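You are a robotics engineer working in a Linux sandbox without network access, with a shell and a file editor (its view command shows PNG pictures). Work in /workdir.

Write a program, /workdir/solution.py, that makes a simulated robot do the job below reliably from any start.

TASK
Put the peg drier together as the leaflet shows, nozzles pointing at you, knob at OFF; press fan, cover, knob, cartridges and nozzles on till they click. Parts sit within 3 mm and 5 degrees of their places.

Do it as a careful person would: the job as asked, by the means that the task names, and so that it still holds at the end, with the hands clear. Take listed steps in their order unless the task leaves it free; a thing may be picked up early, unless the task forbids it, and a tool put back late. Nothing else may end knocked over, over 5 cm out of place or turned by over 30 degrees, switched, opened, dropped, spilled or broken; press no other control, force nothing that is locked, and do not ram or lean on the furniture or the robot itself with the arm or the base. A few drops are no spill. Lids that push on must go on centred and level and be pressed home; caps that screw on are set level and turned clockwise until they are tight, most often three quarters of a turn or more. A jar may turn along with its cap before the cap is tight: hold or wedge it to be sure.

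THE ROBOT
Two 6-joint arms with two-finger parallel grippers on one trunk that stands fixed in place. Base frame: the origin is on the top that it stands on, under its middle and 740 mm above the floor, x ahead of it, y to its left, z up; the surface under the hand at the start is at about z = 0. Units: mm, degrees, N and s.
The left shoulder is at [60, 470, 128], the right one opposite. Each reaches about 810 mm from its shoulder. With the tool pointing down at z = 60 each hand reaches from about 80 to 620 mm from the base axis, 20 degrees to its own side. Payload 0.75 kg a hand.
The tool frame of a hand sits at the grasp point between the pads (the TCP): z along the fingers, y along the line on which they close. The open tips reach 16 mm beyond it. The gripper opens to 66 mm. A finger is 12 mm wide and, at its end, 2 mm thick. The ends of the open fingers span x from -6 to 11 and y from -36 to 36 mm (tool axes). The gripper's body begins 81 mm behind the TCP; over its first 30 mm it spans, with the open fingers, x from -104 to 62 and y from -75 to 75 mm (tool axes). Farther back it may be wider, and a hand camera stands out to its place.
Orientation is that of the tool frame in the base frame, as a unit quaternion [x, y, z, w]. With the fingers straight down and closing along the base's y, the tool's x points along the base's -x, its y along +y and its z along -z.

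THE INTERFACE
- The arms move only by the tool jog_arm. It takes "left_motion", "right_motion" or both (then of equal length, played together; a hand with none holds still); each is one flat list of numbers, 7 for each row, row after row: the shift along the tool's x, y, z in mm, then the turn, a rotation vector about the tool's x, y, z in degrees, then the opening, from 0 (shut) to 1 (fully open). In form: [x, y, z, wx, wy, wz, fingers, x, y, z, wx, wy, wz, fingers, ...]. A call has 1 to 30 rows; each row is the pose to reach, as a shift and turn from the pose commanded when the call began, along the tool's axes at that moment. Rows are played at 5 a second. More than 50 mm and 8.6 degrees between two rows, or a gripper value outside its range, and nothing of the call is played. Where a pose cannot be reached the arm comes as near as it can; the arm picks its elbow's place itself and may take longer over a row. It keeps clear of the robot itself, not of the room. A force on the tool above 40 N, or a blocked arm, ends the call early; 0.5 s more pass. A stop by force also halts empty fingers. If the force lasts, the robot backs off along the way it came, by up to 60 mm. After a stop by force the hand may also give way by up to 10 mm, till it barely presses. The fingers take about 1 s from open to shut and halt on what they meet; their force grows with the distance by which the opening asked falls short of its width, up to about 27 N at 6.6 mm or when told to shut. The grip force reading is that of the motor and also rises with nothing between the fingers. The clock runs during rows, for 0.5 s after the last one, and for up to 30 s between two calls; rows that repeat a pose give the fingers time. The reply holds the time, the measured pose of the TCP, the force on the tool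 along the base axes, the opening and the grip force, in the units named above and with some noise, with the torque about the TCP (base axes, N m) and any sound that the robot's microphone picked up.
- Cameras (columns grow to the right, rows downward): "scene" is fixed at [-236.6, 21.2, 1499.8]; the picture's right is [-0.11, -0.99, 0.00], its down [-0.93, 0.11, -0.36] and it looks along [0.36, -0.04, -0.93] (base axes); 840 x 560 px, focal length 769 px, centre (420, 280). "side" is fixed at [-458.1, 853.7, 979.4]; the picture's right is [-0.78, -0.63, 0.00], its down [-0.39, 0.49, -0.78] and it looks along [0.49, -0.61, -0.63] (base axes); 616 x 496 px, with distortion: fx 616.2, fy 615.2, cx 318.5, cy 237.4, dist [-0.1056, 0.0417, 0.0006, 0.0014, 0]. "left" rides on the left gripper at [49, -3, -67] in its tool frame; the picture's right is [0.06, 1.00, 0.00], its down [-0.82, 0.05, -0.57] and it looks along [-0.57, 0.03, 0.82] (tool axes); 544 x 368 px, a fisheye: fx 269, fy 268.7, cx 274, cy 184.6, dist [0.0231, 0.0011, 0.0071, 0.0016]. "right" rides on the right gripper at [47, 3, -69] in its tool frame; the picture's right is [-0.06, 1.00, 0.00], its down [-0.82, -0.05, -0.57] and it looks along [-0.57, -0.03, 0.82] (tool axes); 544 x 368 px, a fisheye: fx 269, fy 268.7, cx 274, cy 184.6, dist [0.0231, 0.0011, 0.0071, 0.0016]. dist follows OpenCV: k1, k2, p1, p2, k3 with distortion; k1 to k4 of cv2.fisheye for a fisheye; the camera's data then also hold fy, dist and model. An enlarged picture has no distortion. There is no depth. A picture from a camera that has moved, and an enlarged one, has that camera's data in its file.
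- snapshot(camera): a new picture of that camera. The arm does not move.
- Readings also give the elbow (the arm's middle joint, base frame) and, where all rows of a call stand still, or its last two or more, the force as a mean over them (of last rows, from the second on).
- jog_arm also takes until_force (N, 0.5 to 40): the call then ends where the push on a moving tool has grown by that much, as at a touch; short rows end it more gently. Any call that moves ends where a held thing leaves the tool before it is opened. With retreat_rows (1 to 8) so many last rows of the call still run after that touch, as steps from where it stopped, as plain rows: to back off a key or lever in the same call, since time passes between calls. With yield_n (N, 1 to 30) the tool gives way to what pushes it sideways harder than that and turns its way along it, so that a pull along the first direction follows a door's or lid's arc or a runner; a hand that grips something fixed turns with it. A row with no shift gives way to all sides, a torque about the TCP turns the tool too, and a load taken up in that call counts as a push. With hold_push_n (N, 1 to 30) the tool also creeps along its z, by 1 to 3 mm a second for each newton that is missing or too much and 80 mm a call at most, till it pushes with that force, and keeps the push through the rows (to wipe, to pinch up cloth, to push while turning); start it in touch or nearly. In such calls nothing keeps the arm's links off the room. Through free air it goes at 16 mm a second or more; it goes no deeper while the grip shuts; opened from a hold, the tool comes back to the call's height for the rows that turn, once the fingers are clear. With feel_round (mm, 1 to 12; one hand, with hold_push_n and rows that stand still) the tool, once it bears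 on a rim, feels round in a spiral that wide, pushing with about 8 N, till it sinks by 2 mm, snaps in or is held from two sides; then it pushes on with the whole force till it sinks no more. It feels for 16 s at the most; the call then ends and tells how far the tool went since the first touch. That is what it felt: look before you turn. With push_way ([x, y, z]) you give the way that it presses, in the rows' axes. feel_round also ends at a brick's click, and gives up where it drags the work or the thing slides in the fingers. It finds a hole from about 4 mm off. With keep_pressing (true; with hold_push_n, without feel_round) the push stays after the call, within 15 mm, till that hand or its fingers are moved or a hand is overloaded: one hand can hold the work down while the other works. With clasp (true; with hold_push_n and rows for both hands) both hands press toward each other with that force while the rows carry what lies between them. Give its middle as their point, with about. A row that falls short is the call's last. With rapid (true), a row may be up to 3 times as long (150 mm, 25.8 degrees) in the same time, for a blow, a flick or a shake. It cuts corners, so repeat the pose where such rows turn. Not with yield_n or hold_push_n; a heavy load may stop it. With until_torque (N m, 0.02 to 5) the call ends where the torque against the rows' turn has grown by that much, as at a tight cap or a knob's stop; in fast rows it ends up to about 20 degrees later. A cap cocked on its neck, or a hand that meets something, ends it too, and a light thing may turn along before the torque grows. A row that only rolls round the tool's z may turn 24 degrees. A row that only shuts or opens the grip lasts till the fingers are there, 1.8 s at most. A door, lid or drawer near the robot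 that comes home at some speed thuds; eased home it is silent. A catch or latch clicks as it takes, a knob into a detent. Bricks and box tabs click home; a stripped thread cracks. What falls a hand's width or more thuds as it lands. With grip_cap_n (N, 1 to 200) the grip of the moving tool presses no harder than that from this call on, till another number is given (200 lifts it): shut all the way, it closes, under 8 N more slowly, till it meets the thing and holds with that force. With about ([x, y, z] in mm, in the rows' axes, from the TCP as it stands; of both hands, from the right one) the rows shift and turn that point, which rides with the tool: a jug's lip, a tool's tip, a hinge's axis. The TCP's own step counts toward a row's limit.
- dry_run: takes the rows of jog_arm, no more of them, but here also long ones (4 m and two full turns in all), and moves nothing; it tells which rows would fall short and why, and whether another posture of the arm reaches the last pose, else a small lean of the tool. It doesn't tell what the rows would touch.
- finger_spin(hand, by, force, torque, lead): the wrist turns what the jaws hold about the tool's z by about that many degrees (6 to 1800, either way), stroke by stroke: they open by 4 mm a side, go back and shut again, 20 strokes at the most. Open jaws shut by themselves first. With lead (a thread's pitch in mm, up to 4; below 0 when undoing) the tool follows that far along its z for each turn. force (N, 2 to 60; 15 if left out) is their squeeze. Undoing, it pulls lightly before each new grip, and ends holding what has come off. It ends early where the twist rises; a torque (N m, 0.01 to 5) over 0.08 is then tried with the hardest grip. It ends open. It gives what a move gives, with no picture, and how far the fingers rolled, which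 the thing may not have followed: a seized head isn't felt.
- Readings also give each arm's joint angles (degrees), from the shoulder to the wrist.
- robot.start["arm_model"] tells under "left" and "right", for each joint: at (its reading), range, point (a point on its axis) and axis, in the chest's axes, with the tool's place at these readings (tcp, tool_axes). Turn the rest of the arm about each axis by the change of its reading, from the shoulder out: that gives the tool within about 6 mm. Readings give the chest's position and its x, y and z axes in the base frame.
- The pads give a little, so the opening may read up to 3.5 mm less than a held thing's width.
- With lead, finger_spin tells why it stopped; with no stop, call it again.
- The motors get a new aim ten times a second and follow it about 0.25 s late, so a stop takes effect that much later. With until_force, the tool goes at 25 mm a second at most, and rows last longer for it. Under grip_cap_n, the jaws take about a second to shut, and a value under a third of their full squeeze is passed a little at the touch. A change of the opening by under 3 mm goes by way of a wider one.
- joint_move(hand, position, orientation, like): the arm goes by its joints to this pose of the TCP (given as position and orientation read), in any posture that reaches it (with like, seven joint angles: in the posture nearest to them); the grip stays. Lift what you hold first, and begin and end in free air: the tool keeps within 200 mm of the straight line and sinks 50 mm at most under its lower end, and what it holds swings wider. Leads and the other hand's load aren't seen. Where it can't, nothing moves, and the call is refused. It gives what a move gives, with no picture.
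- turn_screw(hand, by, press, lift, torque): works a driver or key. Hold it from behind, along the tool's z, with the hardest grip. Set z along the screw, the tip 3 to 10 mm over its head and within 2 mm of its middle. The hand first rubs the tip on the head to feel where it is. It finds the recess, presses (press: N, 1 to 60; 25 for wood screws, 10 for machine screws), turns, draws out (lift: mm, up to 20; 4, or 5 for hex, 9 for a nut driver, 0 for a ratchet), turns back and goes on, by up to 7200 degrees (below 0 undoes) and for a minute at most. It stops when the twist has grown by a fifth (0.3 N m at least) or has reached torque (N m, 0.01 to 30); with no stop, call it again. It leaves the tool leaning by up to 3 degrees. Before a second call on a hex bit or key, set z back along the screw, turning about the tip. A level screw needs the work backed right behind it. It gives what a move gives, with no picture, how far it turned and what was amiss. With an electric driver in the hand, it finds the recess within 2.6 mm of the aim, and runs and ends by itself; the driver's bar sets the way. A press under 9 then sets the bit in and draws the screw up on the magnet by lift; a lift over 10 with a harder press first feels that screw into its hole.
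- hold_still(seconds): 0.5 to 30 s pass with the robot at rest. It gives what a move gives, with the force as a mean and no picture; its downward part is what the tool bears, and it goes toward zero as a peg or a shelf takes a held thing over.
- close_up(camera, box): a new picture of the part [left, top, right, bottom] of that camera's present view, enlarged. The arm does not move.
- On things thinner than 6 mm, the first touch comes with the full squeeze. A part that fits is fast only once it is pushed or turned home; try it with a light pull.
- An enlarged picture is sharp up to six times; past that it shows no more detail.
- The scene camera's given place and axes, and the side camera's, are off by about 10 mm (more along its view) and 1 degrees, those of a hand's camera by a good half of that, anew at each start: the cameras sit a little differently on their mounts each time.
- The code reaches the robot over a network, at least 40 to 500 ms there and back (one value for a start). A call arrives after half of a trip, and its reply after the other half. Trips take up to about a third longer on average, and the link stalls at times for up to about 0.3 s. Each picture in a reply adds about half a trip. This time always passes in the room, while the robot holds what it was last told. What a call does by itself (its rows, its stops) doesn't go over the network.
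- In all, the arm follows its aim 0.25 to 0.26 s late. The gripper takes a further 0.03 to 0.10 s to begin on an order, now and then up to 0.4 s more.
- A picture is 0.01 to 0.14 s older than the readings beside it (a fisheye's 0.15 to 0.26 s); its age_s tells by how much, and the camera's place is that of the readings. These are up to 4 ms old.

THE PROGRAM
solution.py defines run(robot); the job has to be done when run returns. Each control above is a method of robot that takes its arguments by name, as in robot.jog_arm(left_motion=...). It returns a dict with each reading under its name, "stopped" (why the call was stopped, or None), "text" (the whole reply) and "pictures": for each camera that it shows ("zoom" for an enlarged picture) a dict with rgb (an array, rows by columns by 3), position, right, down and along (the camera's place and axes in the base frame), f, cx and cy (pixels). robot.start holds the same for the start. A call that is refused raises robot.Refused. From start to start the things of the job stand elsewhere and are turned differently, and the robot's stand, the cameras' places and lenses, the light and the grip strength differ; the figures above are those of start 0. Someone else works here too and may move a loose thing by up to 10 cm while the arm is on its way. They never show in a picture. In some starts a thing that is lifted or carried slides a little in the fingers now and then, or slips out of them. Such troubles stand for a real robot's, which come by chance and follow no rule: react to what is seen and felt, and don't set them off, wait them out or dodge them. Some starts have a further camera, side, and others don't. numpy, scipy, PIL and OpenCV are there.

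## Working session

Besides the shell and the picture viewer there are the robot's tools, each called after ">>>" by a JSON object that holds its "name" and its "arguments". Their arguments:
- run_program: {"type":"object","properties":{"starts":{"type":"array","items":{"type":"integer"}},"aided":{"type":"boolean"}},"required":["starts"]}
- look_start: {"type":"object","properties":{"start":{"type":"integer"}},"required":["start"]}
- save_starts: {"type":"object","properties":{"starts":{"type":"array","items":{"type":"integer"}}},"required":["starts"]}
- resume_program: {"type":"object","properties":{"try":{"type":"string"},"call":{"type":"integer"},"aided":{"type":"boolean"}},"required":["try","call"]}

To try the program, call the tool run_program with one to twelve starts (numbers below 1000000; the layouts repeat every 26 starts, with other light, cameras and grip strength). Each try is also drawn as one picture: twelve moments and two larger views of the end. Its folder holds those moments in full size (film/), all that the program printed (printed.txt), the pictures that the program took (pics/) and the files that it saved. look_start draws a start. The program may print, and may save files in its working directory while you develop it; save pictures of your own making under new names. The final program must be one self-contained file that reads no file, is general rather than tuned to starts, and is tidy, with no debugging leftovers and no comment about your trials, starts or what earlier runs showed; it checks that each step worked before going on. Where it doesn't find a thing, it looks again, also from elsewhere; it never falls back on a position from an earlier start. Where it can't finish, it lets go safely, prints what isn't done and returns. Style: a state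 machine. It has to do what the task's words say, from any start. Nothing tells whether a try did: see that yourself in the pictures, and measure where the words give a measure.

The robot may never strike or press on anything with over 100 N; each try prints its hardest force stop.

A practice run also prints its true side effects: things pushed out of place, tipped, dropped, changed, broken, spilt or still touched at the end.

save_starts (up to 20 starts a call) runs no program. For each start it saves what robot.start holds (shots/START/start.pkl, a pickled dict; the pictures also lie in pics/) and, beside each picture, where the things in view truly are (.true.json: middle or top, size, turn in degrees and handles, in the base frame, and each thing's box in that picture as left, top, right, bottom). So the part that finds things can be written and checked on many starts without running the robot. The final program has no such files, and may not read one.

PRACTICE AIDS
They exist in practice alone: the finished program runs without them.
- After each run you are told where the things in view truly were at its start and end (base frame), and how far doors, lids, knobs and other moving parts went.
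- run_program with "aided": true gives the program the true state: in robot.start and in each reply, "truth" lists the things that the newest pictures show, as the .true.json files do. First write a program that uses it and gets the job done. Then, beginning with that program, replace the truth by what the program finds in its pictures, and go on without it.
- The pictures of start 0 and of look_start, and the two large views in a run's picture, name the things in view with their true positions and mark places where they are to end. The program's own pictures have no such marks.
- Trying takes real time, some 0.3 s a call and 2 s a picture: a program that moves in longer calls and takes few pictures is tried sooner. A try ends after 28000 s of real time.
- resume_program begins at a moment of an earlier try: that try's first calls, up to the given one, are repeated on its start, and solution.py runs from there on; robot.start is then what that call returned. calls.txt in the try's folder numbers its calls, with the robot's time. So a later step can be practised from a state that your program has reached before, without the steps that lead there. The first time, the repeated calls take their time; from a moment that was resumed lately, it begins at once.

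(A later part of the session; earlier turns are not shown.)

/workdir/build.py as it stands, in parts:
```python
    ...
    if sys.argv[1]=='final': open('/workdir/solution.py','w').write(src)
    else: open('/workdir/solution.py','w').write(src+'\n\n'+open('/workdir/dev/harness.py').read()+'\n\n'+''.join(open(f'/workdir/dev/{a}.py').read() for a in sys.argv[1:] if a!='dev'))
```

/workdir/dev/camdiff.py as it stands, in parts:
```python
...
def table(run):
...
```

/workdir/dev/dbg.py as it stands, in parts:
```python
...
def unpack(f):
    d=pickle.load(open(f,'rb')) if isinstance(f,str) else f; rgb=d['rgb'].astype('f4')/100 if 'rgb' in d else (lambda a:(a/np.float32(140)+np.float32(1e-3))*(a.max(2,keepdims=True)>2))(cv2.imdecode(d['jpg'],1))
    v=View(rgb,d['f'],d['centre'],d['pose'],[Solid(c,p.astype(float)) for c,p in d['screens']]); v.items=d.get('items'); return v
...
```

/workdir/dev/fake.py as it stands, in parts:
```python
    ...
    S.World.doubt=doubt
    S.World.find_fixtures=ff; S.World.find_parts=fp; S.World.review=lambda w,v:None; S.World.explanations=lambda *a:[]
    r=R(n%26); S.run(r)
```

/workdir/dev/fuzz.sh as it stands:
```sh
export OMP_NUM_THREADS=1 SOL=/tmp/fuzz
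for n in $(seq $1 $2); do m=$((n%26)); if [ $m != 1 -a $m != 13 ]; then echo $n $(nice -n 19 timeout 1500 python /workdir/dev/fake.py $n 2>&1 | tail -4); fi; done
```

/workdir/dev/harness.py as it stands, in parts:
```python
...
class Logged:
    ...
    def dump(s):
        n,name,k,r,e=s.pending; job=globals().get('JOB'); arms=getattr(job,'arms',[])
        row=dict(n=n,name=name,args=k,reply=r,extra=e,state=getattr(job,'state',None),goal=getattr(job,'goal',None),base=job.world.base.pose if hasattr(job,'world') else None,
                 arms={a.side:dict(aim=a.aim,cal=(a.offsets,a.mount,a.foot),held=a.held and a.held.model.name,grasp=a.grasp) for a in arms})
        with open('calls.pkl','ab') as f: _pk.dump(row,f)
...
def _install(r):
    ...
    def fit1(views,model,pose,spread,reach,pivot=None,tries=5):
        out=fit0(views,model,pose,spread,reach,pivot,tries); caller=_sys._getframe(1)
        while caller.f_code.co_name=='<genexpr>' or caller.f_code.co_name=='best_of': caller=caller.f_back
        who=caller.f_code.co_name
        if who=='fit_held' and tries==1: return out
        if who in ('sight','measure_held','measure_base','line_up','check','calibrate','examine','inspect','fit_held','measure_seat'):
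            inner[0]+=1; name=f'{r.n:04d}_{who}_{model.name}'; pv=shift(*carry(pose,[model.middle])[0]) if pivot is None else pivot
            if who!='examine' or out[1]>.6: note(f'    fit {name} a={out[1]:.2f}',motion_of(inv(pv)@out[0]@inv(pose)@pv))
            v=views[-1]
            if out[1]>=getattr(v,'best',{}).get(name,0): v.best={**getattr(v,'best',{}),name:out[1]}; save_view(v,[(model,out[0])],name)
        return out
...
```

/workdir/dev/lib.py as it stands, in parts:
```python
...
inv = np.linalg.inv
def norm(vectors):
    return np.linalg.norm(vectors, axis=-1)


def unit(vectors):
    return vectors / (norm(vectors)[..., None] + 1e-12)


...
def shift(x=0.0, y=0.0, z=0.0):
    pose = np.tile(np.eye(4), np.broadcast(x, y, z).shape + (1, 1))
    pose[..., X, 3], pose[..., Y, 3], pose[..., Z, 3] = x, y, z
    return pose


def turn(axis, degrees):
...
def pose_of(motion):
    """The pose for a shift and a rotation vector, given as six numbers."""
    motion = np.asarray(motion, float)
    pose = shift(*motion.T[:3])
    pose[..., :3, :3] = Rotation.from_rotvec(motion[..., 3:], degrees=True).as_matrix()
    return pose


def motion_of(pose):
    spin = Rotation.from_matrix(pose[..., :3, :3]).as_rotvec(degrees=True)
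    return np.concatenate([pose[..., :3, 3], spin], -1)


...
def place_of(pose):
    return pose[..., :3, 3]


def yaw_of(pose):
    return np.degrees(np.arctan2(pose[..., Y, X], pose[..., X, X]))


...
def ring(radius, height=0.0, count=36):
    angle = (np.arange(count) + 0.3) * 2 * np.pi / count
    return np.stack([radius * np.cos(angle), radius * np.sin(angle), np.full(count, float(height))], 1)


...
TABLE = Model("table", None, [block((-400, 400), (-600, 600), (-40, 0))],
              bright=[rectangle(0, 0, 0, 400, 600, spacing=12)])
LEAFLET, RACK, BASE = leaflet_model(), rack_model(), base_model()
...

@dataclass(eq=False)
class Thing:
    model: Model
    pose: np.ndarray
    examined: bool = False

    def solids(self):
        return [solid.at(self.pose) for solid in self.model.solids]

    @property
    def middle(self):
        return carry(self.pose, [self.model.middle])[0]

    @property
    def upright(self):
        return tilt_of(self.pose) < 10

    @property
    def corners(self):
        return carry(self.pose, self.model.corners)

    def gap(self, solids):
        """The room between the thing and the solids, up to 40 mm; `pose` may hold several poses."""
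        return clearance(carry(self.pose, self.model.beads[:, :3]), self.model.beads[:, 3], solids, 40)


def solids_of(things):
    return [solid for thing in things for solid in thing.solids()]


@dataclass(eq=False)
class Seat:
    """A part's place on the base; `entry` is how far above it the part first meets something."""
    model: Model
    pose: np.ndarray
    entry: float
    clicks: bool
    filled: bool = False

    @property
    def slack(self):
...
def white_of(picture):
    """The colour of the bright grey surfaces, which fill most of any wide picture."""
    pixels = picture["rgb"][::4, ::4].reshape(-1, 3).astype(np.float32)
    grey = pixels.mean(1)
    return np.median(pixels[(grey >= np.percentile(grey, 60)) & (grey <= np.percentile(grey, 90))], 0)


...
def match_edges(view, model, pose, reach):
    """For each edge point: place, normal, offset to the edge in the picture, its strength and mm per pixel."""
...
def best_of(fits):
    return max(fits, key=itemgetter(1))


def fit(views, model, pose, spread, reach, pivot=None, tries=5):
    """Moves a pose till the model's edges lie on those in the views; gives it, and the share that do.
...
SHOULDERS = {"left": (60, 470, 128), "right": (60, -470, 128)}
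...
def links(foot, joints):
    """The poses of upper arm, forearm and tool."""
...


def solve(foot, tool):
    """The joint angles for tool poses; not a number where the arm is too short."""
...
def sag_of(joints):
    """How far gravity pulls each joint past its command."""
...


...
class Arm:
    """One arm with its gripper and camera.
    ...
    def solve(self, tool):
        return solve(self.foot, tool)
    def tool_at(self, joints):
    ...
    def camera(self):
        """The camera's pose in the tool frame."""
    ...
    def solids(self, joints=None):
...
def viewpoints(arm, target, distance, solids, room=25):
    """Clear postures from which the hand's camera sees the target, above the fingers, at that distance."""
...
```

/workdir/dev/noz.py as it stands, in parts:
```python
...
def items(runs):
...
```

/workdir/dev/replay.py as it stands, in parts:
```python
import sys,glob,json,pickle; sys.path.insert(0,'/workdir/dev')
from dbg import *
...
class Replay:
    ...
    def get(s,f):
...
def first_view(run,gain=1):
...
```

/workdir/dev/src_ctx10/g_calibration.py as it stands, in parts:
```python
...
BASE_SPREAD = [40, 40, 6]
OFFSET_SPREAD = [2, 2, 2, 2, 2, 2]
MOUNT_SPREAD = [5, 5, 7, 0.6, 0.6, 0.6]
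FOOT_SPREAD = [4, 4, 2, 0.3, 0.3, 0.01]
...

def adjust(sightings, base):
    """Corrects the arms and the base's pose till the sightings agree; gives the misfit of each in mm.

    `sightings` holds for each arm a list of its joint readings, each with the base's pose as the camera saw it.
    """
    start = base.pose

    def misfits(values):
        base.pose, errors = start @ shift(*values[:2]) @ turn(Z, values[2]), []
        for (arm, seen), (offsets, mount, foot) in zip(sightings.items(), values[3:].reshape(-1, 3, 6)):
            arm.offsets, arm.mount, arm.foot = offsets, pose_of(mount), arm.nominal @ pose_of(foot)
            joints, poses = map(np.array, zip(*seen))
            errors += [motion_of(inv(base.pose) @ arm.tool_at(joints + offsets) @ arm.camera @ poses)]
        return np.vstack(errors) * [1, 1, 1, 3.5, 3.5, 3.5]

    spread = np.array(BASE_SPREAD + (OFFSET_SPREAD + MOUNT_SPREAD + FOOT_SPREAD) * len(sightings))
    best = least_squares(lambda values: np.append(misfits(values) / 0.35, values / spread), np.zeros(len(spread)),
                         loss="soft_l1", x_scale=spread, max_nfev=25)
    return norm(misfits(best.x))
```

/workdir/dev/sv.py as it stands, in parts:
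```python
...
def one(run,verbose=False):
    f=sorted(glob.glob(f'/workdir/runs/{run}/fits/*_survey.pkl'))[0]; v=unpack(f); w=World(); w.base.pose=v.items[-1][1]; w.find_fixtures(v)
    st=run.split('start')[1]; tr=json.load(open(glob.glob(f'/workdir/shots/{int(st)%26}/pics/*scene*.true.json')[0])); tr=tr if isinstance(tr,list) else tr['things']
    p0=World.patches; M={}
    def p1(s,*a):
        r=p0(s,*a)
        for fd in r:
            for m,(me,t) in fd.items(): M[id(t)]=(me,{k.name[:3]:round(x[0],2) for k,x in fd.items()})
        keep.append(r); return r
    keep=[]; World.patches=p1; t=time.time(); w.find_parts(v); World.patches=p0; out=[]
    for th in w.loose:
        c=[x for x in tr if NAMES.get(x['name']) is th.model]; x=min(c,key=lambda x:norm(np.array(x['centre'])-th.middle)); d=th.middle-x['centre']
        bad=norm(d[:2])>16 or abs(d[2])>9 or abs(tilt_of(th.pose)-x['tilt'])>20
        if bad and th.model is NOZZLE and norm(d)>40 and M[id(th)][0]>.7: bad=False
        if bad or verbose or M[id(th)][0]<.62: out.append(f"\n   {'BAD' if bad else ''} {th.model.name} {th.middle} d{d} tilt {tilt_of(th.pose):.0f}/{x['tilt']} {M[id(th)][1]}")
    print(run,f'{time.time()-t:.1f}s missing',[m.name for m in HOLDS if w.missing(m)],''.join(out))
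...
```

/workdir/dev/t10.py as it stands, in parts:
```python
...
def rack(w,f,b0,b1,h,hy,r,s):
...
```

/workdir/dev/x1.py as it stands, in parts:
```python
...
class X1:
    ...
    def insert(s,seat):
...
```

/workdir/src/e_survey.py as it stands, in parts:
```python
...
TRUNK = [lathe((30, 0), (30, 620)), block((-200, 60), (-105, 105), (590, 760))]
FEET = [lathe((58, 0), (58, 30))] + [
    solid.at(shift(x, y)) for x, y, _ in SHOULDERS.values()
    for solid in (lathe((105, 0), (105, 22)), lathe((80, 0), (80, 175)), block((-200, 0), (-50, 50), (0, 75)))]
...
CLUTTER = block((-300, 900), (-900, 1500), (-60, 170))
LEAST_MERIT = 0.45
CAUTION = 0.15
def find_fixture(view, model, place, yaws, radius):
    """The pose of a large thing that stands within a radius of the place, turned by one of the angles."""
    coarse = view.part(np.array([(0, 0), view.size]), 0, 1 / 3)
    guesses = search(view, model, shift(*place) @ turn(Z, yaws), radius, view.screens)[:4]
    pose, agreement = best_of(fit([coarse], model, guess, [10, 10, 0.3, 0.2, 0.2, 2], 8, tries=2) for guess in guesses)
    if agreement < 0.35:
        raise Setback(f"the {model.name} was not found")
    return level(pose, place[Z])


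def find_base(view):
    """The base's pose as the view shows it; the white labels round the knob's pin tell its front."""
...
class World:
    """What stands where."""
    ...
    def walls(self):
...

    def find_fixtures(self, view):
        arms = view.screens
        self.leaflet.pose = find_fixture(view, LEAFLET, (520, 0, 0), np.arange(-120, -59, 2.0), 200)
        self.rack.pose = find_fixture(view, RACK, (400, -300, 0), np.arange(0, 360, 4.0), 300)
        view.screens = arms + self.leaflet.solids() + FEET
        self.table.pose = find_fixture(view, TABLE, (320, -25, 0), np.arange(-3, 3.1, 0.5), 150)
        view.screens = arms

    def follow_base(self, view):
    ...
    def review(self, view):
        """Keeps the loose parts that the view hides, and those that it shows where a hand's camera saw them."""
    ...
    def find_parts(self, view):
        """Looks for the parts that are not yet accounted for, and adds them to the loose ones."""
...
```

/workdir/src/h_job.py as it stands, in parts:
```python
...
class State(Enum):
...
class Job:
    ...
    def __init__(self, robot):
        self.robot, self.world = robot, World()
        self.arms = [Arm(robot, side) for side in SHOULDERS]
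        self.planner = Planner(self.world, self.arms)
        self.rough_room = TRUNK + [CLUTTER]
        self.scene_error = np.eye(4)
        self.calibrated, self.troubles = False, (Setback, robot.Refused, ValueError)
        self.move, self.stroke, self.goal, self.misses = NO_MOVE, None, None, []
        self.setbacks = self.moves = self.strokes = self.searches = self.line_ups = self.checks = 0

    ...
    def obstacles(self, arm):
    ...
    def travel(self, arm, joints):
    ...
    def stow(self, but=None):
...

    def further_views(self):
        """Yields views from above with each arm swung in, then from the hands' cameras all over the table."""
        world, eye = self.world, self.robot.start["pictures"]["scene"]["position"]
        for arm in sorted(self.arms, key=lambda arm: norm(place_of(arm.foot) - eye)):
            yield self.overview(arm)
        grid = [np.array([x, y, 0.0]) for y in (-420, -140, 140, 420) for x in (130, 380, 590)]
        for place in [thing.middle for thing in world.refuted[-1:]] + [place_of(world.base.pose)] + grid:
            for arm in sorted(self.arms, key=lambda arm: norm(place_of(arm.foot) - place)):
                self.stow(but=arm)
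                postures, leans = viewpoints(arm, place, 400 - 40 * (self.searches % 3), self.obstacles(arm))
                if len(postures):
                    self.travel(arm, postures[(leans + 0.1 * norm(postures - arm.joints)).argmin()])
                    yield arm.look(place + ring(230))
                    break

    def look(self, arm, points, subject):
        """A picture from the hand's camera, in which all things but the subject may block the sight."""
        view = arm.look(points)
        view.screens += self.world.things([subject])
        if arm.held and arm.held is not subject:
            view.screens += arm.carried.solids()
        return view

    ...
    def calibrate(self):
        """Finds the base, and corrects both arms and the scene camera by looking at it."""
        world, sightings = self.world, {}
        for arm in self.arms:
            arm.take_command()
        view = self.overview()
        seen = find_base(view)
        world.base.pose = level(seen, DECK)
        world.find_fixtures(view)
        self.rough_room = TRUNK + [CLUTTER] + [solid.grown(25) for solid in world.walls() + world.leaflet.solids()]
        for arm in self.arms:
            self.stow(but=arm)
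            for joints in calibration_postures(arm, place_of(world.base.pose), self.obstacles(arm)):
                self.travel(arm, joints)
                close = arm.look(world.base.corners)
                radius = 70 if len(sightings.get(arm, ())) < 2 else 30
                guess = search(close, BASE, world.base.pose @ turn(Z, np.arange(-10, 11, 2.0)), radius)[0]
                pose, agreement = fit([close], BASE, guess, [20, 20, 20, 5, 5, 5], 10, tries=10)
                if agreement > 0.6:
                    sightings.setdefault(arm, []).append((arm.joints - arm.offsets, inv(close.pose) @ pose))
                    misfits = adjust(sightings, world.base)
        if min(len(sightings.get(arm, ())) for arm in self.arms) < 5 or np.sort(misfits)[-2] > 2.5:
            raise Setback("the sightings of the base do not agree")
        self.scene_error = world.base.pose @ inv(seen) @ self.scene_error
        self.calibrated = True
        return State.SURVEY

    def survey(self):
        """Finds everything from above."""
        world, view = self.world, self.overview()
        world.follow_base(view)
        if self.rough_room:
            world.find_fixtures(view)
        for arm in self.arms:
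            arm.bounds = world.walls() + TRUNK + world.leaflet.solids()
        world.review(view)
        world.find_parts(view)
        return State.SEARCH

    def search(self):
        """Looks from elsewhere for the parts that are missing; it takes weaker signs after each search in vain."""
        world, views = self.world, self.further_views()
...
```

```bash
cd /workdir && export OMP_NUM_THREADS=1 && cp -r src /tmp/src_before_030
python - <<'E'
import sys; sys.path.insert(0,'/workdir/dev'); from ed import sub
sub('src/e_survey.py','''    pose, agreement = best_of(fit([coarse], model, guess, [10, 10, 0.3, 0.2, 0.2, 2], 8, tries=2) for guess in guesses)
    if agreement < 0.35:''','''    fits = [fit([coarse], model, guess, [10, 10, 0.3, 0.2, 0.2, 2], 8, tries=2) for guess in guesses]
    pose, agreement = max(fits, key=lambda found: found[1] * len(match_edges(coarse, model, found[0], 1.0)))
    if agreement < 0.35:''')
sub('src/e_survey.py','''    def find_fixtures(self, view):
        arms = view.screens
        self.leaflet.pose = find_fixture(view, LEAFLET, (520, 0, 0), np.arange(-120, -59, 2.0), 200)
        self.rack.pose = find_fixture(view, RACK, (400, -300, 0), np.arange(0, 360, 4.0), 300)
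        view.screens = arms + self.leaflet.solids() + FEET
        self.table.pose = find_fixture(view, TABLE, (320, -25, 0), np.arange(-3, 3.1, 0.5), 150)
        view.screens = arms
''','''    def find_room(self, view):
        """Finds the leaflet, and the table, which the walls adjoin."""
        arms = view.screens
        self.leaflet.pose = find_fixture(view, LEAFLET, (520, 0, 0), np.arange(-120, -59, 2.0), 200)
        view.screens = arms + self.leaflet.solids() + FEET
        self.table.pose = find_fixture(view, TABLE, (320, -20, 0), np.arange(-3, 3.1, 0.5), 80)
        view.screens = arms

    def find_rack(self, view):
        self.rack.pose = find_fixture(view, RACK, RACK_SIDE, np.arange(0, 360, 4.0), 200)
''')
sub('src/e_survey.py','LEAST_MERIT = 0.45','RACK_SIDE = np.array([400, -320, 0.0])\nLEAST_MERIT = 0.45')
s=open('src/g_calibration.py').read()
a=s.index('def adjust(')
s=s[:a]+'''@dataclass
class Sighting:
    """A hand camera's view of the base, with the arm's joint readings and the base's pose in the camera's frame."""
    arm: Arm
    readings: np.ndarray
    view: View
    pose: np.ndarray = None
    agreement: float = 0.0

    def measure(self, base, radius):
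        """Seeks the base near where it is expected; it may be off by a shift, or by a swing of the camera."""
        arm, view, turns = self.arm, self.view, turn(Z, np.arange(-12, 13, 2.0))
        expected = view.pose @ inv(arm.tool_at(self.readings + arm.offsets) @ arm.camera) @ base.pose
        shifted = search(view, BASE, expected @ turns, radius)[0]
        swing = np.degrees(np.cross(unit(place_of(expected) - view.eye), unit(place_of(shifted) - view.eye)))
        swung = shift(*view.eye) @ pose_of(np.append(np.zeros(3), swing)) @ shift(*-view.eye) @ expected
        for guess in (expected, search(view, BASE, swung @ turns, 20)[0], shifted):
            if self.agreement < 0.9:
                pose, agreement = fit([view], BASE, guess, [20, 20, 20, 5, 5, 5], 10, tries=8)
                self.pose, self.agreement = best_of([(self.pose, self.agreement), (inv(view.pose) @ pose, agreement)])


def adjust(sightings, base, least_agreement):
    """Corrects the arms and the base's pose till the clear sightings agree; gives each arm's misfits in mm."""
    start, seen = base.pose, {}
    for sighting in sightings:
        if sighting.agreement > least_agreement:
            seen.setdefault(sighting.arm, []).append((sighting.readings, sighting.pose))

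    def misfits(values):
        base.pose, errors = start @ shift(*values[:2]) @ turn(Z, values[2]), []
        for arm, (offsets, mount, foot) in zip(seen, values[3:].reshape(-1, 3, 6)):
            arm.offsets, arm.mount, arm.foot = offsets, pose_of(mount), arm.nominal @ pose_of(foot)
            joints, poses = map(np.array, zip(*seen[arm]))
            errors += [motion_of(inv(base.pose) @ arm.tool_at(joints + offsets) @ arm.camera @ poses)]
        return [error * [1, 1, 1, 3.5, 3.5, 3.5] for error in errors]

    if not seen:
        return []
    spread = np.array(BASE_SPREAD + (OFFSET_SPREAD + MOUNT_SPREAD + FOOT_SPREAD) * len(seen))
    best = least_squares(lambda values: np.append(np.vstack(misfits(values)) / 0.35, values / spread),
                         np.zeros(len(spread)), loss="soft_l1", x_scale=spread, max_nfev=25)
    return [norm(errors) for errors in misfits(best.x)]


def reconcile(sightings, base):
    """Measures the sightings again with what all of them tell; gives whether they agree for both arms."""
    for _ in range(3):
        for sighting in sightings:
            sighting.measure(base, 50)
        misfits = adjust(sightings, base, 0.6)
        if sum(len(each) >= 5 for each in misfits) == 2 and np.sort(np.concatenate(misfits))[-2] < 2.5:
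            return True
    return False
'''
s=s.replace('OFFSET_SPREAD = [2, 2, 2, 2, 2, 2]','OFFSET_SPREAD = [2, 2, 2, 3, 3, 3]')
open('src/g_calibration.py','w').write(s)
sub('src/h_job.py','world, sightings = self.world, {}','world, sightings = self.world, []')
sub('src/h_job.py','''        world.find_fixtures(view)
        self.rough_room = TRUNK''','''        world.find_room(view)
        self.rough_room = TRUNK''')
sub('src/h_job.py','''                close = arm.look(world.base.corners)
                radius = 70 if len(sightings.get(arm, ())) < 2 else 30
                guess = search(close, BASE, world.base.pose @ turn(Z, np.arange(-10, 11, 2.0)), radius)[0]
                pose, agreement = fit([close], BASE, guess, [20, 20, 20, 5, 5, 5], 10, tries=10)
                if agreement > 0.6:
                    sightings.setdefault(arm, []).append((arm.joints - arm.offsets, inv(close.pose) @ pose))
                    misfits = adjust(sightings, world.base)
        if min(len(sightings.get(arm, ())) for arm in self.arms) < 5 or np.sort(misfits)[-2] > 2.5:
''','''                close = arm.look(world.base.corners)
                sightings += [Sighting(arm, arm.joints - arm.offsets, close)]
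                sightings[-1].measure(world.base, 80)
                adjust(sightings, world.base, 0.75)
        if not reconcile(sightings, world.base):
''')
sub('src/h_job.py','''        if self.rough_room:
            world.find_fixtures(view)
        for arm in self.arms:
            arm.bounds = world.walls() + TRUNK + world.leaflet.solids()
        world.review(view)
        world.find_parts(view)
        return State.SEARCH
''','''        if self.rough_room:
            world.find_room(view)
            world.find_rack(self.dazzled and self.hand_view(RACK_SIDE) or view)
        for arm in self.arms:
            arm.bounds = world.walls() + TRUNK + world.leaflet.solids()
        if not self.dazzled:
            world.review(view)
            world.find_parts(view)
        return State.SEARCH
''')
sub('src/h_job.py','''        """Finds everything from above."""''','''        """Finds everything from above; a dazzled scene camera leaves the rack and the parts to the hands' cameras."""''')
s=open('src/h_job.py').read(); a=s.index('    def further_views(self):'); b=s.index('    def look(self, arm, points, subject):')
s=s[:a]+'''    def hand_view(self, place):
        """A wide view of a place on the table from the nearest hand that can be brought over it, if any."""
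        for arm in sorted(self.arms, key=lambda arm: norm(place_of(arm.foot) - place)):
            self.stow(but=arm)
            postures, leans = viewpoints(arm, place, 400 - 40 * (self.searches % 3), self.obstacles(arm))
            if len(postures):
                self.travel(arm, postures[(leans + 0.1 * norm(postures - arm.joints)).argmin()])
                return arm.look(place + ring(230))
        return None

    def further_views(self):
        """Yields views from above with each arm swung in, then from the hands' cameras all over the table."""
        world, eye = self.world, self.robot.start["pictures"]["scene"]["position"]
        if not self.dazzled:
            yield from map(self.overview, sorted(self.arms, key=lambda arm: norm(place_of(arm.foot) - eye)))
        grid = [np.array([x, y, 0.0]) for y in (-420, -140, 140, 420) for x in (130, 380, 590)]
        places = [thing.middle for thing in world.refuted[-1:]] + [place_of(world.base.pose)] + grid
        yield from filter(None, map(self.hand_view, places))

'''+s[b:]
s=s.replace('''        self.scene_error = np.eye(4)
''','''        self.scene_error, self.dazzled = np.eye(4), white_of(robot.start["pictures"]["scene"]).max() > 235
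''')
open('src/h_job.py','w').write(s)
sub('dev/fake.py','S.World.find_fixtures=ff;','S.World.find_room=S.World.find_rack=ff;')
sub('dev/sv.py','w.find_fixtures(v)','w.find_room(v); w.find_rack(v)')
sub('dev/harness.py',"'fit_held','measure_seat'):","'fit_held','measure_seat','measure'):")
E
python build.py dev; cat > dev/room.py <<'E'
"""fixtures found in the first scene view of every run with tiles; optional gain"""
import sys; sys.path.insert(0,'/workdir/dev')
from replay import *
np.set_printoptions(precision=0)
gain=float(sys.argv[1]); out={}
for run in sys.argv[2:]:
    try: v=first_view(run,gain)
    except Exception as e: continue
    w=World(); r=[]
    for f in (lambda:find_base(v),lambda:(w.find_room(v),w.table.pose)[1],lambda:w.leaflet.pose,lambda:(w.find_rack(v),w.rack.pose)[1]):
        try: p=f(); r+=[np.append(p[:2,3],yaw_of(p))]
        except Exception as e: r+=[np.full(3,np.nan)]
    out[run]=np.array(r)
pickle.dump(out,open(f'/tmp/room_{gain}_{sys.argv[2]}.pkl','wb'))
E
R=($(ls runs | grep -E "^0(23|24|26|27|30)_start")); echo ${#R[@]}; time (python dev/room.py 1 ${R[@]:0:29} & python dev/room.py 1 ${R[@]:29}; wait)
cat > dev/roomstat.py <<'E'
import sys,glob,pickle,json,numpy as np
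np.set_printoptions(precision=0,suppress=True,linewidth=200)
load=lambda g:{k:v for f in glob.glob(f'/tmp/room_{g}_*.pkl') for k,v in pickle.load(open(f,'rb')).items()}
d=load(float(sys.argv[1])); ref=load(1.0); print(len(d))
if float(sys.argv[1])==1:
    by={}
    for k,v in d.items():
        n=int(k.split('start')[1])%26; tr=json.load(open(glob.glob(f'/workdir/shots/{n}/pics/*scene*.true.json')[0])); tr=tr if isinstance(tr,list) else tr['things']
        b=[t for t in tr if 'base' in t['name']][0]; e=v[0,:2]-b['centre'][:2]; by.setdefault(n,[]).append((k,v[1:,:2]-e))
    for n,l in sorted(by.items()):
        a=np.array([x for _,x in l]); print(n,len(l),np.median(a,0).ravel(),'spread',np.abs(a-np.median(a,0)).max((0,2)))
else:
    for k,v in d.items():
        e=np.abs(v-ref[k]); print(k[-12:],'base,table,leaflet,rack',np.nanmax(e[:,:2],1) if np.isfinite(e).all() else e[:,:2].max(1))
E
python dev/roomstat.py 1
```

```text
57
57
0 2 [ 345.  -44.  546.  -19.  422. -367.] spread [3. 1. 5.]
1 3 [ 346.  -40.  542.  -86.  363. -330.] spread [15.  7. 10.]
2 2 [ 342.  -39.  538.  -63.  422. -361.] spread [5. 1. 2.]
3 2 [ 347.  -47.  555.  -29.  424. -337.] spread [5. 6. 7.]
4 2 [ 295.  -37.  489.  -33.  365. -362.] spread [0. 3. 2.]
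5 2 [ 344.  -43.  558. -125.  429. -357.] spread [1. 2. 1.]
6 2 [ 296.    6.  490.  -16.  361. -303.] spread [1. 1. 0.]
7 3 [ 295.    7.  477.  -34.  373. -314.] spread [7. 6. 7.]
8 2 [ 295.    8.  491.    2.  367. -315.] spread [0. 0. 0.]
9 2 [ 345.  -39.  517.    9.  383. -367.] spread [4. 1. 1.]
10 2 [ 346.  -40.  553.  -19.  408. -356.] spread [1. 3. 5.]
11 2 [ 346.  -44.  557.  -29.  467. -368.] spread [ 2.  1. 46.]
12 2 [ 345.  -44.  558.  -22.  423. -346.] spread [0. 0. 0.]
13 4 [ 295.   10.  478.    4.  376. -276.] spread [13.  5.  7.]
14 1 [ 345.  -44.  547.  -41.  421. -367.] spread [0. 0. 0.]
15 2 [ 344.  -44.  543.   -9.  423. -365.] spread [0. 0. 0.]
16 2 [ 344.  -43.  521.  -65.  423. -363.] spread [0. 0. 0.]
17 3 [ 346.  -42.  531.  -17.  415. -365.] spread [ 9. 13.  9.]
18 4 [ 347.  -48.  536.   10.  422. -366.] spread [19.  9. 12.]
19 2 [ 296.    0.  480.   27.  383. -312.] spread [1. 3. 8.]
20 3 [ 347.  -55.  539.  -27.  424. -338.] spread [15.  5.  9.]
21 1 [ 345.  -49.  545.  -49.  422. -370.] spread [0. 0. 0.]
22 2 [ 344.  -39.  532.  -21.  427. -362.] spread [4. 3. 3.]
23 1 [ 346.  -43.  546.  -14.  384. -373.] spread [0. 0. 0.]
24 3 [ 344.    5.  551.   27.  430. -268.] spread [11.  8.  9.]
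25 1 [ 350.  -34.  536.  -28.  416. -362.] spread [0. 0. 0.]
real	1m35.050s
user	2m57.339s
sys	0m5.293s
```

```bash
cd /workdir && export OMP_NUM_THREADS=1 && R=($(ls runs | grep -E "^0(26|27)_start" | head -16)); (python dev/room.py 2 ${R[@]} & python dev/room.py 3 ${R[@]}; wait); paste <(python dev/roomstat.py 2 | sed 's/base,table,leaflet,rack//') <(python dev/roomstat.py 3| sed 's/.*rack//'); grep -n "def leaflet_model" -A16 src/b_models.py
```

```text
16	16
026_start138  [0. 1. 0. 0.]	 [ 0.  1.  3. 86.]
026_start142  [0. 0. 0. 0.]	 [ 0.  0.  0. 86.]
026_start145  [ 0.  0.  0. 87.]	 [ 0.  0.  5. 86.]
026_start146  [0. 0. 0. 0.]	 [ 0.  0.  1. 86.]
026_start147  [0. 0. 0. 0.]	 [ 0.  0.  0. 86.]
026_start150  [ 0.  0.  6. 87.]	 [ 0.  1.  7. 87.]
026_start154  [0. 0. 0. 0.]	 [ 0.  1.  2. 86.]
026_start162  [ 0.  0.  0. 87.]	 [ 0.  0.  2. 87.]
026_start163  [0. 0. 0. 0.]	 [ 0.  0.  2. 86.]
026_start175  [0. 0. 0. 5.]	 [ 0. 23.  2. 86.]
026_start178  [0. 0. 0. 0.]	 [ 0.  0.  0. 87.]
026_start179  [ 0.  0.  1. 87.]	 [ 0.  2.  0. 87.]
027_start208  [0. 0. 0. 0.]	 [ 0.  1.  0. 86.]
027_start210  [0. 0. 0. 0.]	 [ 0. 13.  3. 86.]
027_start211  [0. 0. 0. 0.]	 [ 0.  0.  0. 86.]
027_start212  [0. 0. 0. 0.]	 [ 0.  0.  0. 87.]
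95:def leaflet_model():
96-    """The leaflet on its wedge, with its origin under its lower edge."""
97-    face = shift(z=1) @ turn(X, 60)
98-    wedge = Solid([(x, y, z) for x in (-212, 212) for y, z in ((0, 0), (152, 265), (190, 265), (190, 0))])
99-    cells = np.array([(x, 184.5, 0) for x in range(-95, 200, 8)])
100-    prints = [rectangle(101, 45.5, 0, 57.5, 34.3, -1, spacing=5), mark(cells, np.tile([0, 1, 0], (len(cells), 1)))]
101-    return Model("leaflet", None, [wedge], any=[posed(face, rectangle(0, 152, 0, 211.5, 152, spacing=12))],
102-                 bright=[posed(face, marks) for marks in prints])
103-
104-
105-def rack_model():
106-    places = (-90, -30, 30, 90)
107-    solids = [block((-120, 120), (-70, 73), (0, 8)), block((-120, 120), (13, 73), (8, 32))]
108-    solids += [lathe((11.5, 8), (11.5, 24)).at(shift(x, -40)) for x in places]
109-    return Model("rack", "wood", solids, bright=[circle(x, 43, 32, 14, -1) for x in places])
110-
111-
```

```bash
cd /workdir && export OMP_NUM_THREADS=1 && cat > dev/cal.py <<'E'
"""replays the first calibration of logged runs; argv: extra wrist error (deg), runs"""
import sys,glob,pickle,time; sys.path.insert(0,'/workdir/dev')
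from dbg import *; import lib
from calls import load
np.set_printoptions(precision=1)
extra=float(sys.argv[1])
for run in sys.argv[2:]:
    rows=load(run); byn={r['n']:r for r in rows}; n=int(run.split('start')[1])
    class R: start=pickle.load(open(f'/workdir/shots/{n%26}/start.pkl','rb'))
    arms={h:Arm(R,h) for h in SHOULDERS}; fs=sorted(glob.glob(f'/workdir/runs/{run}/fits/*_calibrate_base.pkl'))[:14]
    rng=np.random.default_rng(n); err={h:np.append(np.zeros(3),extra*unit(rng.normal(size=3))) for h in arms}
    base=Thing(BASE,byn[int(fs[0].split('/')[-1][:4])]['base']); S=[]; first=[]; t=time.process_time()
    for k,f in enumerate(fs):
        r=byn[int(f.split('/')[-1][:4])]; h=r['args']['camera']; a=arms[h]; v=unpack(f); rp=byn[r['n']-1]['reply']
        P=shift(*rp[h+'_position']); P[:3,:3]=Rotation.from_quat(rp[h+'_orientation']).as_matrix(); q=solve(a.nominal,P)
        off,mount,foot=r['arms'][h]['cal']; a.bracket=inv(links(foot,q+off)[2])@v.pose@inv(mount)
        S+=[Sighting(a,q+err[h],v)]; S[-1].measure(base,80); first+=[S[-1].agreement]; adjust(S,base,.75)
    ok=reconcile(S,base); m=adjust(S,base,.6)
    print(run[4:],ok,'first',np.round(sorted(first)[:3],2).tolist(),'end',np.round(sorted(s.agreement for s in S)[:3],2).tolist(),'worst',np.sort(np.concatenate(m))[-2:],*[arms[h].offsets[3:]+err[h][3:] for h in arms],f'{time.process_time()-t:.0f}s',flush=True)
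E
(python dev/cal.py 0 030_start39 030_start91 030_start221 026_start163 030_start323 026_start154 026_start147 > /tmp/c0 2>&1 & python dev/cal.py 7 026_start138 026_start142 026_start145 026_start146 026_start163 030_start226 030_start243 > /tmp/c7 2>&1; wait); cat /tmp/c0 /tmp/c7
```

```text
start39 False first [0.84, 0.85, 0.87] end [0.85, 0.85, 0.87] worst [2.9 4.9] [ 6.7  3.9 -5. ] [-0.8  0.2  0.4] 15s
start91 True first [0.8, 0.83, 0.85] end [0.8, 0.83, 0.85] worst [2.3 3.1] [ 6.6  3.7 -4.5] [-0.8  0.2 -0.4] 10s
start221 False first [0.82, 0.85, 0.87] end [0.82, 0.86, 0.87] worst [3.8 5. ] [ 6.7  3.7 -4.3] [-0.9  0.   0.7] 12s
start163 True first [0.86, 0.88, 0.89] end [0.86, 0.88, 0.89] worst [0.8 1.4] [ 1.8 -0.8  0.1] [-0.8 -1.1 -1.2] 8s
start323 True first [0.87, 0.88, 0.88] end [0.87, 0.88, 0.88] worst [0.9 1. ] [-1.   1.   2.8] [ 3.5 -1.1 -1.2] 8s
start154 True first [0.86, 0.92, 0.92] end [0.86, 0.92, 0.92] worst [0.8 0.9] [-3.4 -2.2 -1. ] [ 1.1 -0.1  1.3] 7s
start147 True first [0.85, 0.88, 0.89] end [0.85, 0.88, 0.89] worst [0.8 1.1] [-0.2 -1.2  1.8] [-2.4 -0.5  1.8] 8s
start138 True first [0.83, 0.86, 0.87] end [0.84, 0.86, 0.87] worst [0.7 1.1] [ 1.5 -0.4  0.8] [ 3.2 -0.8  1.7] 9s
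start142 True first [0.43, 0.83, 0.86] end [0.83, 0.86, 0.86] worst [0.8 0.8] [ 0.6 -2.   2.7] [ 0.9 -0.1 -1.4] 8s
start145 True first [0.89, 0.89, 0.89] end [0.89, 0.89, 0.89] worst [1.  1.2] [ 0.8 -2.4 -0.9] [ 2.6  0.9 -0. ] 10s
start146 True first [0.85, 0.87, 0.89] end [0.85, 0.87, 0.89] worst [0.8 1.1] [ 1.1  1.6 -2. ] [-2.1  1.3 -0.1] 8s
start163 True first [0.86, 0.88, 0.88] end [0.86, 0.88, 0.89] worst [1.2 1.5] [ 1.9 -0.8  0.4] [-0.8 -1.1 -0.9] 8s
start226 True first [0.86, 0.88, 0.9] end [0.86, 0.88, 0.9] worst [1.3 1.4] [ 2.5 -3.2  0.4] [ 3.3 -0.2  2.9] 7s
start243 True first [0.85, 0.9, 0.9] end [0.85, 0.9, 0.9] worst [0.7 0.7] [0.2 0.6 3.3] [ 1.2  1.  -2. ] 7s
```

```bash
cd /workdir && export OMP_NUM_THREADS=1
cat > /tmp/res13.py <<'E'
import sys,glob,pickle; sys.path.insert(0,'/workdir/dev')
from dbg import *
from calls import load
np.set_printoptions(precision=1,linewidth=200)
for run in ('030_start39','030_start221'):
    rows=load(run); byn={r['n']:r for r in rows}; n=int(run.split('start')[1])
    class R: start=pickle.load(open(f'/workdir/shots/{n%26}/start.pkl','rb'))
    arms={h:Arm(R,h) for h in SHOULDERS}; fs=sorted(glob.glob(f'/workdir/runs/{run}/fits/*_calibrate_base.pkl'))[:14]
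    base=Thing(BASE,byn[int(fs[0].split('/')[-1][:4])]['base']); S=[]; pre=[]
    for k,f in enumerate(fs):
        r=byn[int(f.split('/')[-1][:4])]; h=r['args']['camera']; a=arms[h]; v=unpack(f); rp=byn[r['n']-1]['reply']
        P=shift(*rp[h+'_position']); P[:3,:3]=Rotation.from_quat(rp[h+'_orientation']).as_matrix(); q=solve(a.nominal,P)
        off,mount,foot=r['arms'][h]['cal']; a.bracket=inv(links(foot,q+off)[2])@v.pose@inv(mount)
        S+=[Sighting(a,q,v)]; S[-1].measure(base,80); adjust(S,base,.75); pre+=[(r['n'],norm(np.array(rp[h+'_position'])-byn[r['n']-2]['reply'][h+'_position']))]
    reconcile(S,base); print(run,place_of(base.pose))
    for s,p in zip(S,pre):
        a=s.arm; print(' ',a.side[0],p[0],s.readings.round(),f'a={s.agreement:.2f} settle {p[1]:.1f}',motion_of(inv(base.pose)@a.tool_at(s.readings+a.offsets)@a.camera@s.pose))
E
python /tmp/res13.py
```

```text
030_start39 [336.8  39.9  62. ]
  l 16 [ -87.    5.   90.   33.   65. -145.] a=0.85 settle 0.6 [ 1.3  0.4 -0.   0.  -0.   0.2]
  l 19 [ -37.  -11.  113.  -49.   43. -132.] a=0.90 settle 0.6 [-0.7  0.6 -0.1 -0.   0.1  0. ]
  l 22 [ -27.   33.   53.  -54.   96. -108.] a=0.88 settle 0.2 [-0.8 -0.4  0.7 -0.  -0.1 -0.4]
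  l 26 [-46. -13. 112. -11.  45. 104.] a=0.93 settle 0.2 [-0.   0.1 -0.2  0.  -0.   0.1]
  l 29 [-33.  30.  50. -28.  94. 128.] a=0.90 settle 0.2 [-1.4 -1.7  0.6 -0.1 -0.1 -0.5]
  l 32 [-77.  39.  38.  32.  98. 131.] a=0.97 settle 0.7 [ 0.8  0.1 -0.2  0.7  0.2 -0.1]
  l 35 [-87.   6.  88.  39.  63. 152.] a=0.88 settle 0.3 [ 0.6 -0.2 -0.2 -0.1 -0.1  0.1]
  r 42 [  60.    6.   77.   -5.   63. -149.] a=0.87 settle 1.0 [-0.3  0.1 -0.  -0.1 -0.1 -0. ]
  r 45 [  36.   34.   41.   27.   96. -124.] a=0.85 settle 0.2 [ 0.   0.  -0.   0.1 -0.   0. ]
  r 48 [  78.  -11.  113.  -46.   37. -123.] a=0.95 settle 0.6 [-0.1 -0.1  0.1 -0.  -0.1 -0. ]
  r 52 [  83.   37.   32.  -39.  101. -113.] a=0.87 settle 0.1 [ 0.5  0.1 -0.2  1.3  0.6  0.2]
  r 57 [ 30.  35.  47.  54.  95. 111.] a=0.90 settle 0.4 [ 0.1  0.3  0.1  0.1  0.1 -0.1]
  r 60 [ 42.  -9. 109.  44.  39. 137.] a=0.93 settle 0.5 [-0.2 -0.3 -0.8 -0.1 -0.   0. ]
  r 63 [ 66.  16.  71.  -4.  64. 150.] a=0.93 settle 0.7 [ 0.  -0.1  0.5 -0.  -0.   0. ]
030_start221 [336.8  41.6  62. ]
  l 17 [ -87.   -2.   99.   33.   63. -146.] a=0.86 settle 0.6 [ 0.2 -0.1 -0.2  0.3  0.   0.1]
  l 20 [ -29.  -15.  116.  -50.   49. -126.] a=0.92 settle 0.1 [-1.9  0.4 -0.2 -0.2 -0.1  0.2]
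  l 23 [ -22.   29.   59.  -53.   98. -103.] a=0.87 settle 0.2 [-2.1 -0.1  0.1 -0.3 -0.5 -0.1]
  l 27 [-80. -19. 119.  51.  51.  92.] a=0.90 settle 0.2 [ 1.2 -0.3  0.4  0.3 -0.   0.2]
  l 30 [-39. -19. 115. -20.  47. 114.] a=0.96 settle 0.3 [-0.   0.1 -0.  -0.4 -0.2 -0.1]
  l 33 [-28.  25.  57. -32.  94. 134.] a=0.91 settle 0.4 [-0.6 -1.1  0.5 -0.6 -0.6 -0.5]
  l 37 [-76.  37.  30.  28. 103. 140.] a=0.93 settle 0.1 [ 2.1  2.2 -0.   0.1  0.5 -0.2]
  r 44 [  66.   38.   33.  -13.   90. -150.] a=0.98 settle 0.1 [ 2.3 -0.3 -0.2  0.1  0.8  0. ]
  r 47 [  61.   14.   79.   -6.   56. -149.] a=0.92 settle 0.2 [ 1.5 -0.2 -0.2 -0.   0.8  0. ]
  r 50 [ 82.  -1. 101. -50.  53. -92.] a=0.82 settle 0.3 [-0.   0.3  0.5 -0.3  1.3  0.4]
  r 54 [33. 18. 72. 48. 86. 52.] a=0.92 settle 0.2 [-1.2 -0.2 -0.3  0.  -0.   0.1]
  r 58 [ 30.  44.  32.  55.  99. 117.] a=0.90 settle 0.1 [-0.1 -1.2 -0.   0.2  0.1 -0. ]
  r 61 [ 42.  -5. 104.  43.  40. 139.] a=0.93 settle 0.6 [-0.4  0.5 -0.3 -0.1  0.6 -0.1]
  r 64 [ 67.  22.  51.  -4.  80. 151.] a=0.93 settle 0.6 [ 1.2  1.4  0.3 -0.   0.8 -0. ]
```

```bash
cd /workdir && export OMP_NUM_THREADS=1 && cat > /tmp/res13b.py <<'E'
import sys,glob,pickle,os; sys.path.insert(0,'/workdir/dev')
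from dbg import *; import lib
from calls import load
np.set_printoptions(precision=1,linewidth=200)
def data(run):
    c=f'/tmp/sight_{run}.pkl'
    if os.path.exists(c): return pickle.load(open(c,'rb'))
    rows=load(run); byn={r['n']:r for r in rows}; n=int(run.split('start')[1])
    class R: start=pickle.load(open(f'/workdir/shots/{n%26}/start.pkl','rb'))
    arms={h:Arm(R,h) for h in SHOULDERS}; fs=sorted(glob.glob(f'/workdir/runs/{run}/fits/*_calibrate_base.pkl'))[:14]
    base=Thing(BASE,byn[int(fs[0].split('/')[-1][:4])]['base']); S=[]
    for k,f in enumerate(fs):
        r=byn[int(f.split('/')[-1][:4])]; h=r['args']['camera']; a=arms[h]; v=unpack(f); rp=byn[r['n']-1]['reply']
        P=shift(*rp[h+'_position']); P[:3,:3]=Rotation.from_quat(rp[h+'_orientation']).as_matrix(); q=solve(a.nominal,P)
        off,mount,foot=r['arms'][h]['cal']; a.bracket=inv(links(foot,q+off)[2])@v.pose@inv(mount)
        S+=[Sighting(a,q,v)]; S[-1].measure(base,80); adjust(S,base,.75)
    reconcile(S,base)
    d=(base.pose,{h:(a.bracket,np.array([s.readings for s in S if s.arm is a]),np.array([s.pose for s in S if s.arm is a])) for h,a in arms.items()}); pickle.dump(d,open(c,'wb')); return d
def solve_model(d,kind):
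    B0,A=d; sp=OFFSET_SPREAD+MOUNT_SPREAD+(FOOT_SPREAD if kind!='foot' else [15,15,5,1,1,.01])
    ex={'gain':[2]*6,'sin':[1]*12,'sag':[1]*6}.get(kind,[]); sp=sp+ex; L=len(sp); spread=np.array(BASE_SPREAD+sp*2)
    def mis(x):
        B=B0@shift(*x[:2])@turn(Z,x[2]); e=[]
        for (h,(br,q,P)),p in zip(A.items(),x[3:].reshape(2,L)):
            j=q+p[:6]; g=p[18:]
            if kind=='gain': j=j+g*(q-q.mean(0))/100
            if kind=='sin': j=j+g[:6]*np.sin(np.radians(q))+g[6:]*np.cos(np.radians(q))
            if kind=='sag': j=j+g*np.array([sag_of(x) for x in q])
            e+=[motion_of(inv(B)@links(shift(*SHOULDERS[h])@pose_of(p[12:18]),j)[2]@br@pose_of(p[6:12])@P)*[1,1,1,3.5,3.5,3.5]]
        return np.vstack(e)
    b=least_squares(lambda x:np.append(mis(x)/.35,x/spread),np.zeros(len(spread)),loss='soft_l1',x_scale=spread,max_nfev=60)
    m=norm(mis(b.x)); return b.cost,np.sort(m)[-3:],place_of(B0@shift(*b.x[:2]))[:2],b.x[3:].reshape(2,L)
for run in ('030_start39','030_start91','030_start221','026_start154'):
    for kind in ('plain','foot','gain','sin'):
        c,m,p,x=solve_model(data(run),kind); print(run[4:],kind,f'{c:.0f}',m,p,'L',x[0,12:15],x[0,18:],'R',x[1,12:15],x[1,18:])
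E
python /tmp/res13b.py
```

```text
start39 plain 74 [2.8 2.9 4.9] [336.8  39.9] L [-0.1 -4.6  0.1] [] R [0.1 4.6 1. ] []
start39 foot 71 [2.7 2.9 4.9] [336.9  40.3] L [-0.7 -4.7  0.1] [] R [0.7 4.6 1.1] []
start39 gain 63 [1.9 3.4 4.1] [336.7  39.2] L [-0.1 -6.8  0.8] [ 0.5  0.  -0.6 -0.5 -1.   0. ] R [ 0.1  6.9 -0.7] [ 0.   0.4  0.  -0.1  0.4  0. ]
start39 sin 58 [1.6 3.9 4.1] [336.6  39.1] L [-0.1 -6.9  1.3] [ 0.5  0.4  0.6 -0.4  0.8  0.   0.2 -0.1  0.1  0.   0.7 -0.1] R [ 0.1  7.  -0.7] [-0.   0.3  0.7 -0.1 -0.5  0.  -0.1 -0.3  0.  -0.1 -0.5  0.1]
start91 plain 67 [1.9 2.4 3. ] [336.7  40.6] L [-0.1 -3.9  0.8] [] R [0.1 3.9 1.8] []
start91 foot 64 [1.9 2.4 2.8] [336.8  40.9] L [-0.5 -4.   1. ] [] R [0.6 3.9 2.1] []
start91 gain 52 [1.4 2.5 3.1] [336.6  38.2] L [-0.1 -2.6  4.7] [-0.  -0.1 -0.2 -0.7 -1.1 -0.1] R [0.1 2.7 0.7] [-0.5 -0.2 -0.3 -0.2  0.   0. ]
start91 sin 45 [1.2 2.1 3.1] [336.5  38.6] L [-0.1 -2.8  6.3] [ 0.5  0.3  0.4 -0.7  1.  -0.  -0.   0.3 -0.1  0.5  0.9  0.7] R [0.1 2.8 0.9] [-0.1 -0.   0.2 -0.2 -0.   0.   0.3  0.2  0.2  0.1 -0.1 -0.1]
start221 plain 61 [1.6 2.6 2.8] [337.6  39.9] L [-0.1 -3.5  0.6] [] R [0.1 3.6 0.9] []
start221 foot 57 [1.6 2.6 2.8] [337.6  40.3] L [-0.6 -3.5  0.8] [] R [0.5 3.7 1. ] []
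start221 gain 54 [1.5 1.8 3.6] [337.7  40.1] L [-0.  -3.   1.1] [-0.   0.5  0.4  0.2  0.  -0.1] R [0.  3.1 1.5] [-0.5 -0.1 -0.1 -0.1 -0.1  0. ]
start221 sin 47 [1.3 1.3 3.7] [337.4  41.2] L [-0.1 -3.9  2.2] [ 0.1  0.7  0.  -0.3 -0.3 -0.1  0.4  0.6 -0.4  0.9  0.   0.8] R [0.1 3.9 1.1] [-0.2 -0.3 -0.  -0.  -0.1  0.1  0.3 -0.5  0.1  0.1  0.1  0. ]
start154 plain 21 [0.8 0.8 0.9] [330.2  75.5] L [-0.1  2.4  1.9] [] R [ 0.1 -2.4  0.5] []
start154 foot 19 [0.8 0.8 0.8] [330.1  75.8] L [-0.5  2.5  2.1] [] R [ 0.5 -2.5  0.6] []
start154 gain 17 [0.6 0.7 0.8] [329.7  75.5] L [-0.1  2.   1.4] [ 0.5  0.2  0.1  0.3 -0.   0. ] R [ 0.1 -2.   0.3] [ 0.3  0.3  0.2 -0.1  0.2  0. ]
start154 sin 15 [0.6 0.6 0.6] [329.9  75.6] L [-0.   1.9  0.9] [ 0.2 -0.   0.4  0.4  0.2 -0.   0.3 -0.   0.2 -0.1  0.2  0.2] R [ 0.  -1.9  0.1] [-0.1  0.2  0.1 -0.  -0.1  0.1 -0.2  0.1 -0.1  0.1 -0.2  0.2]
```

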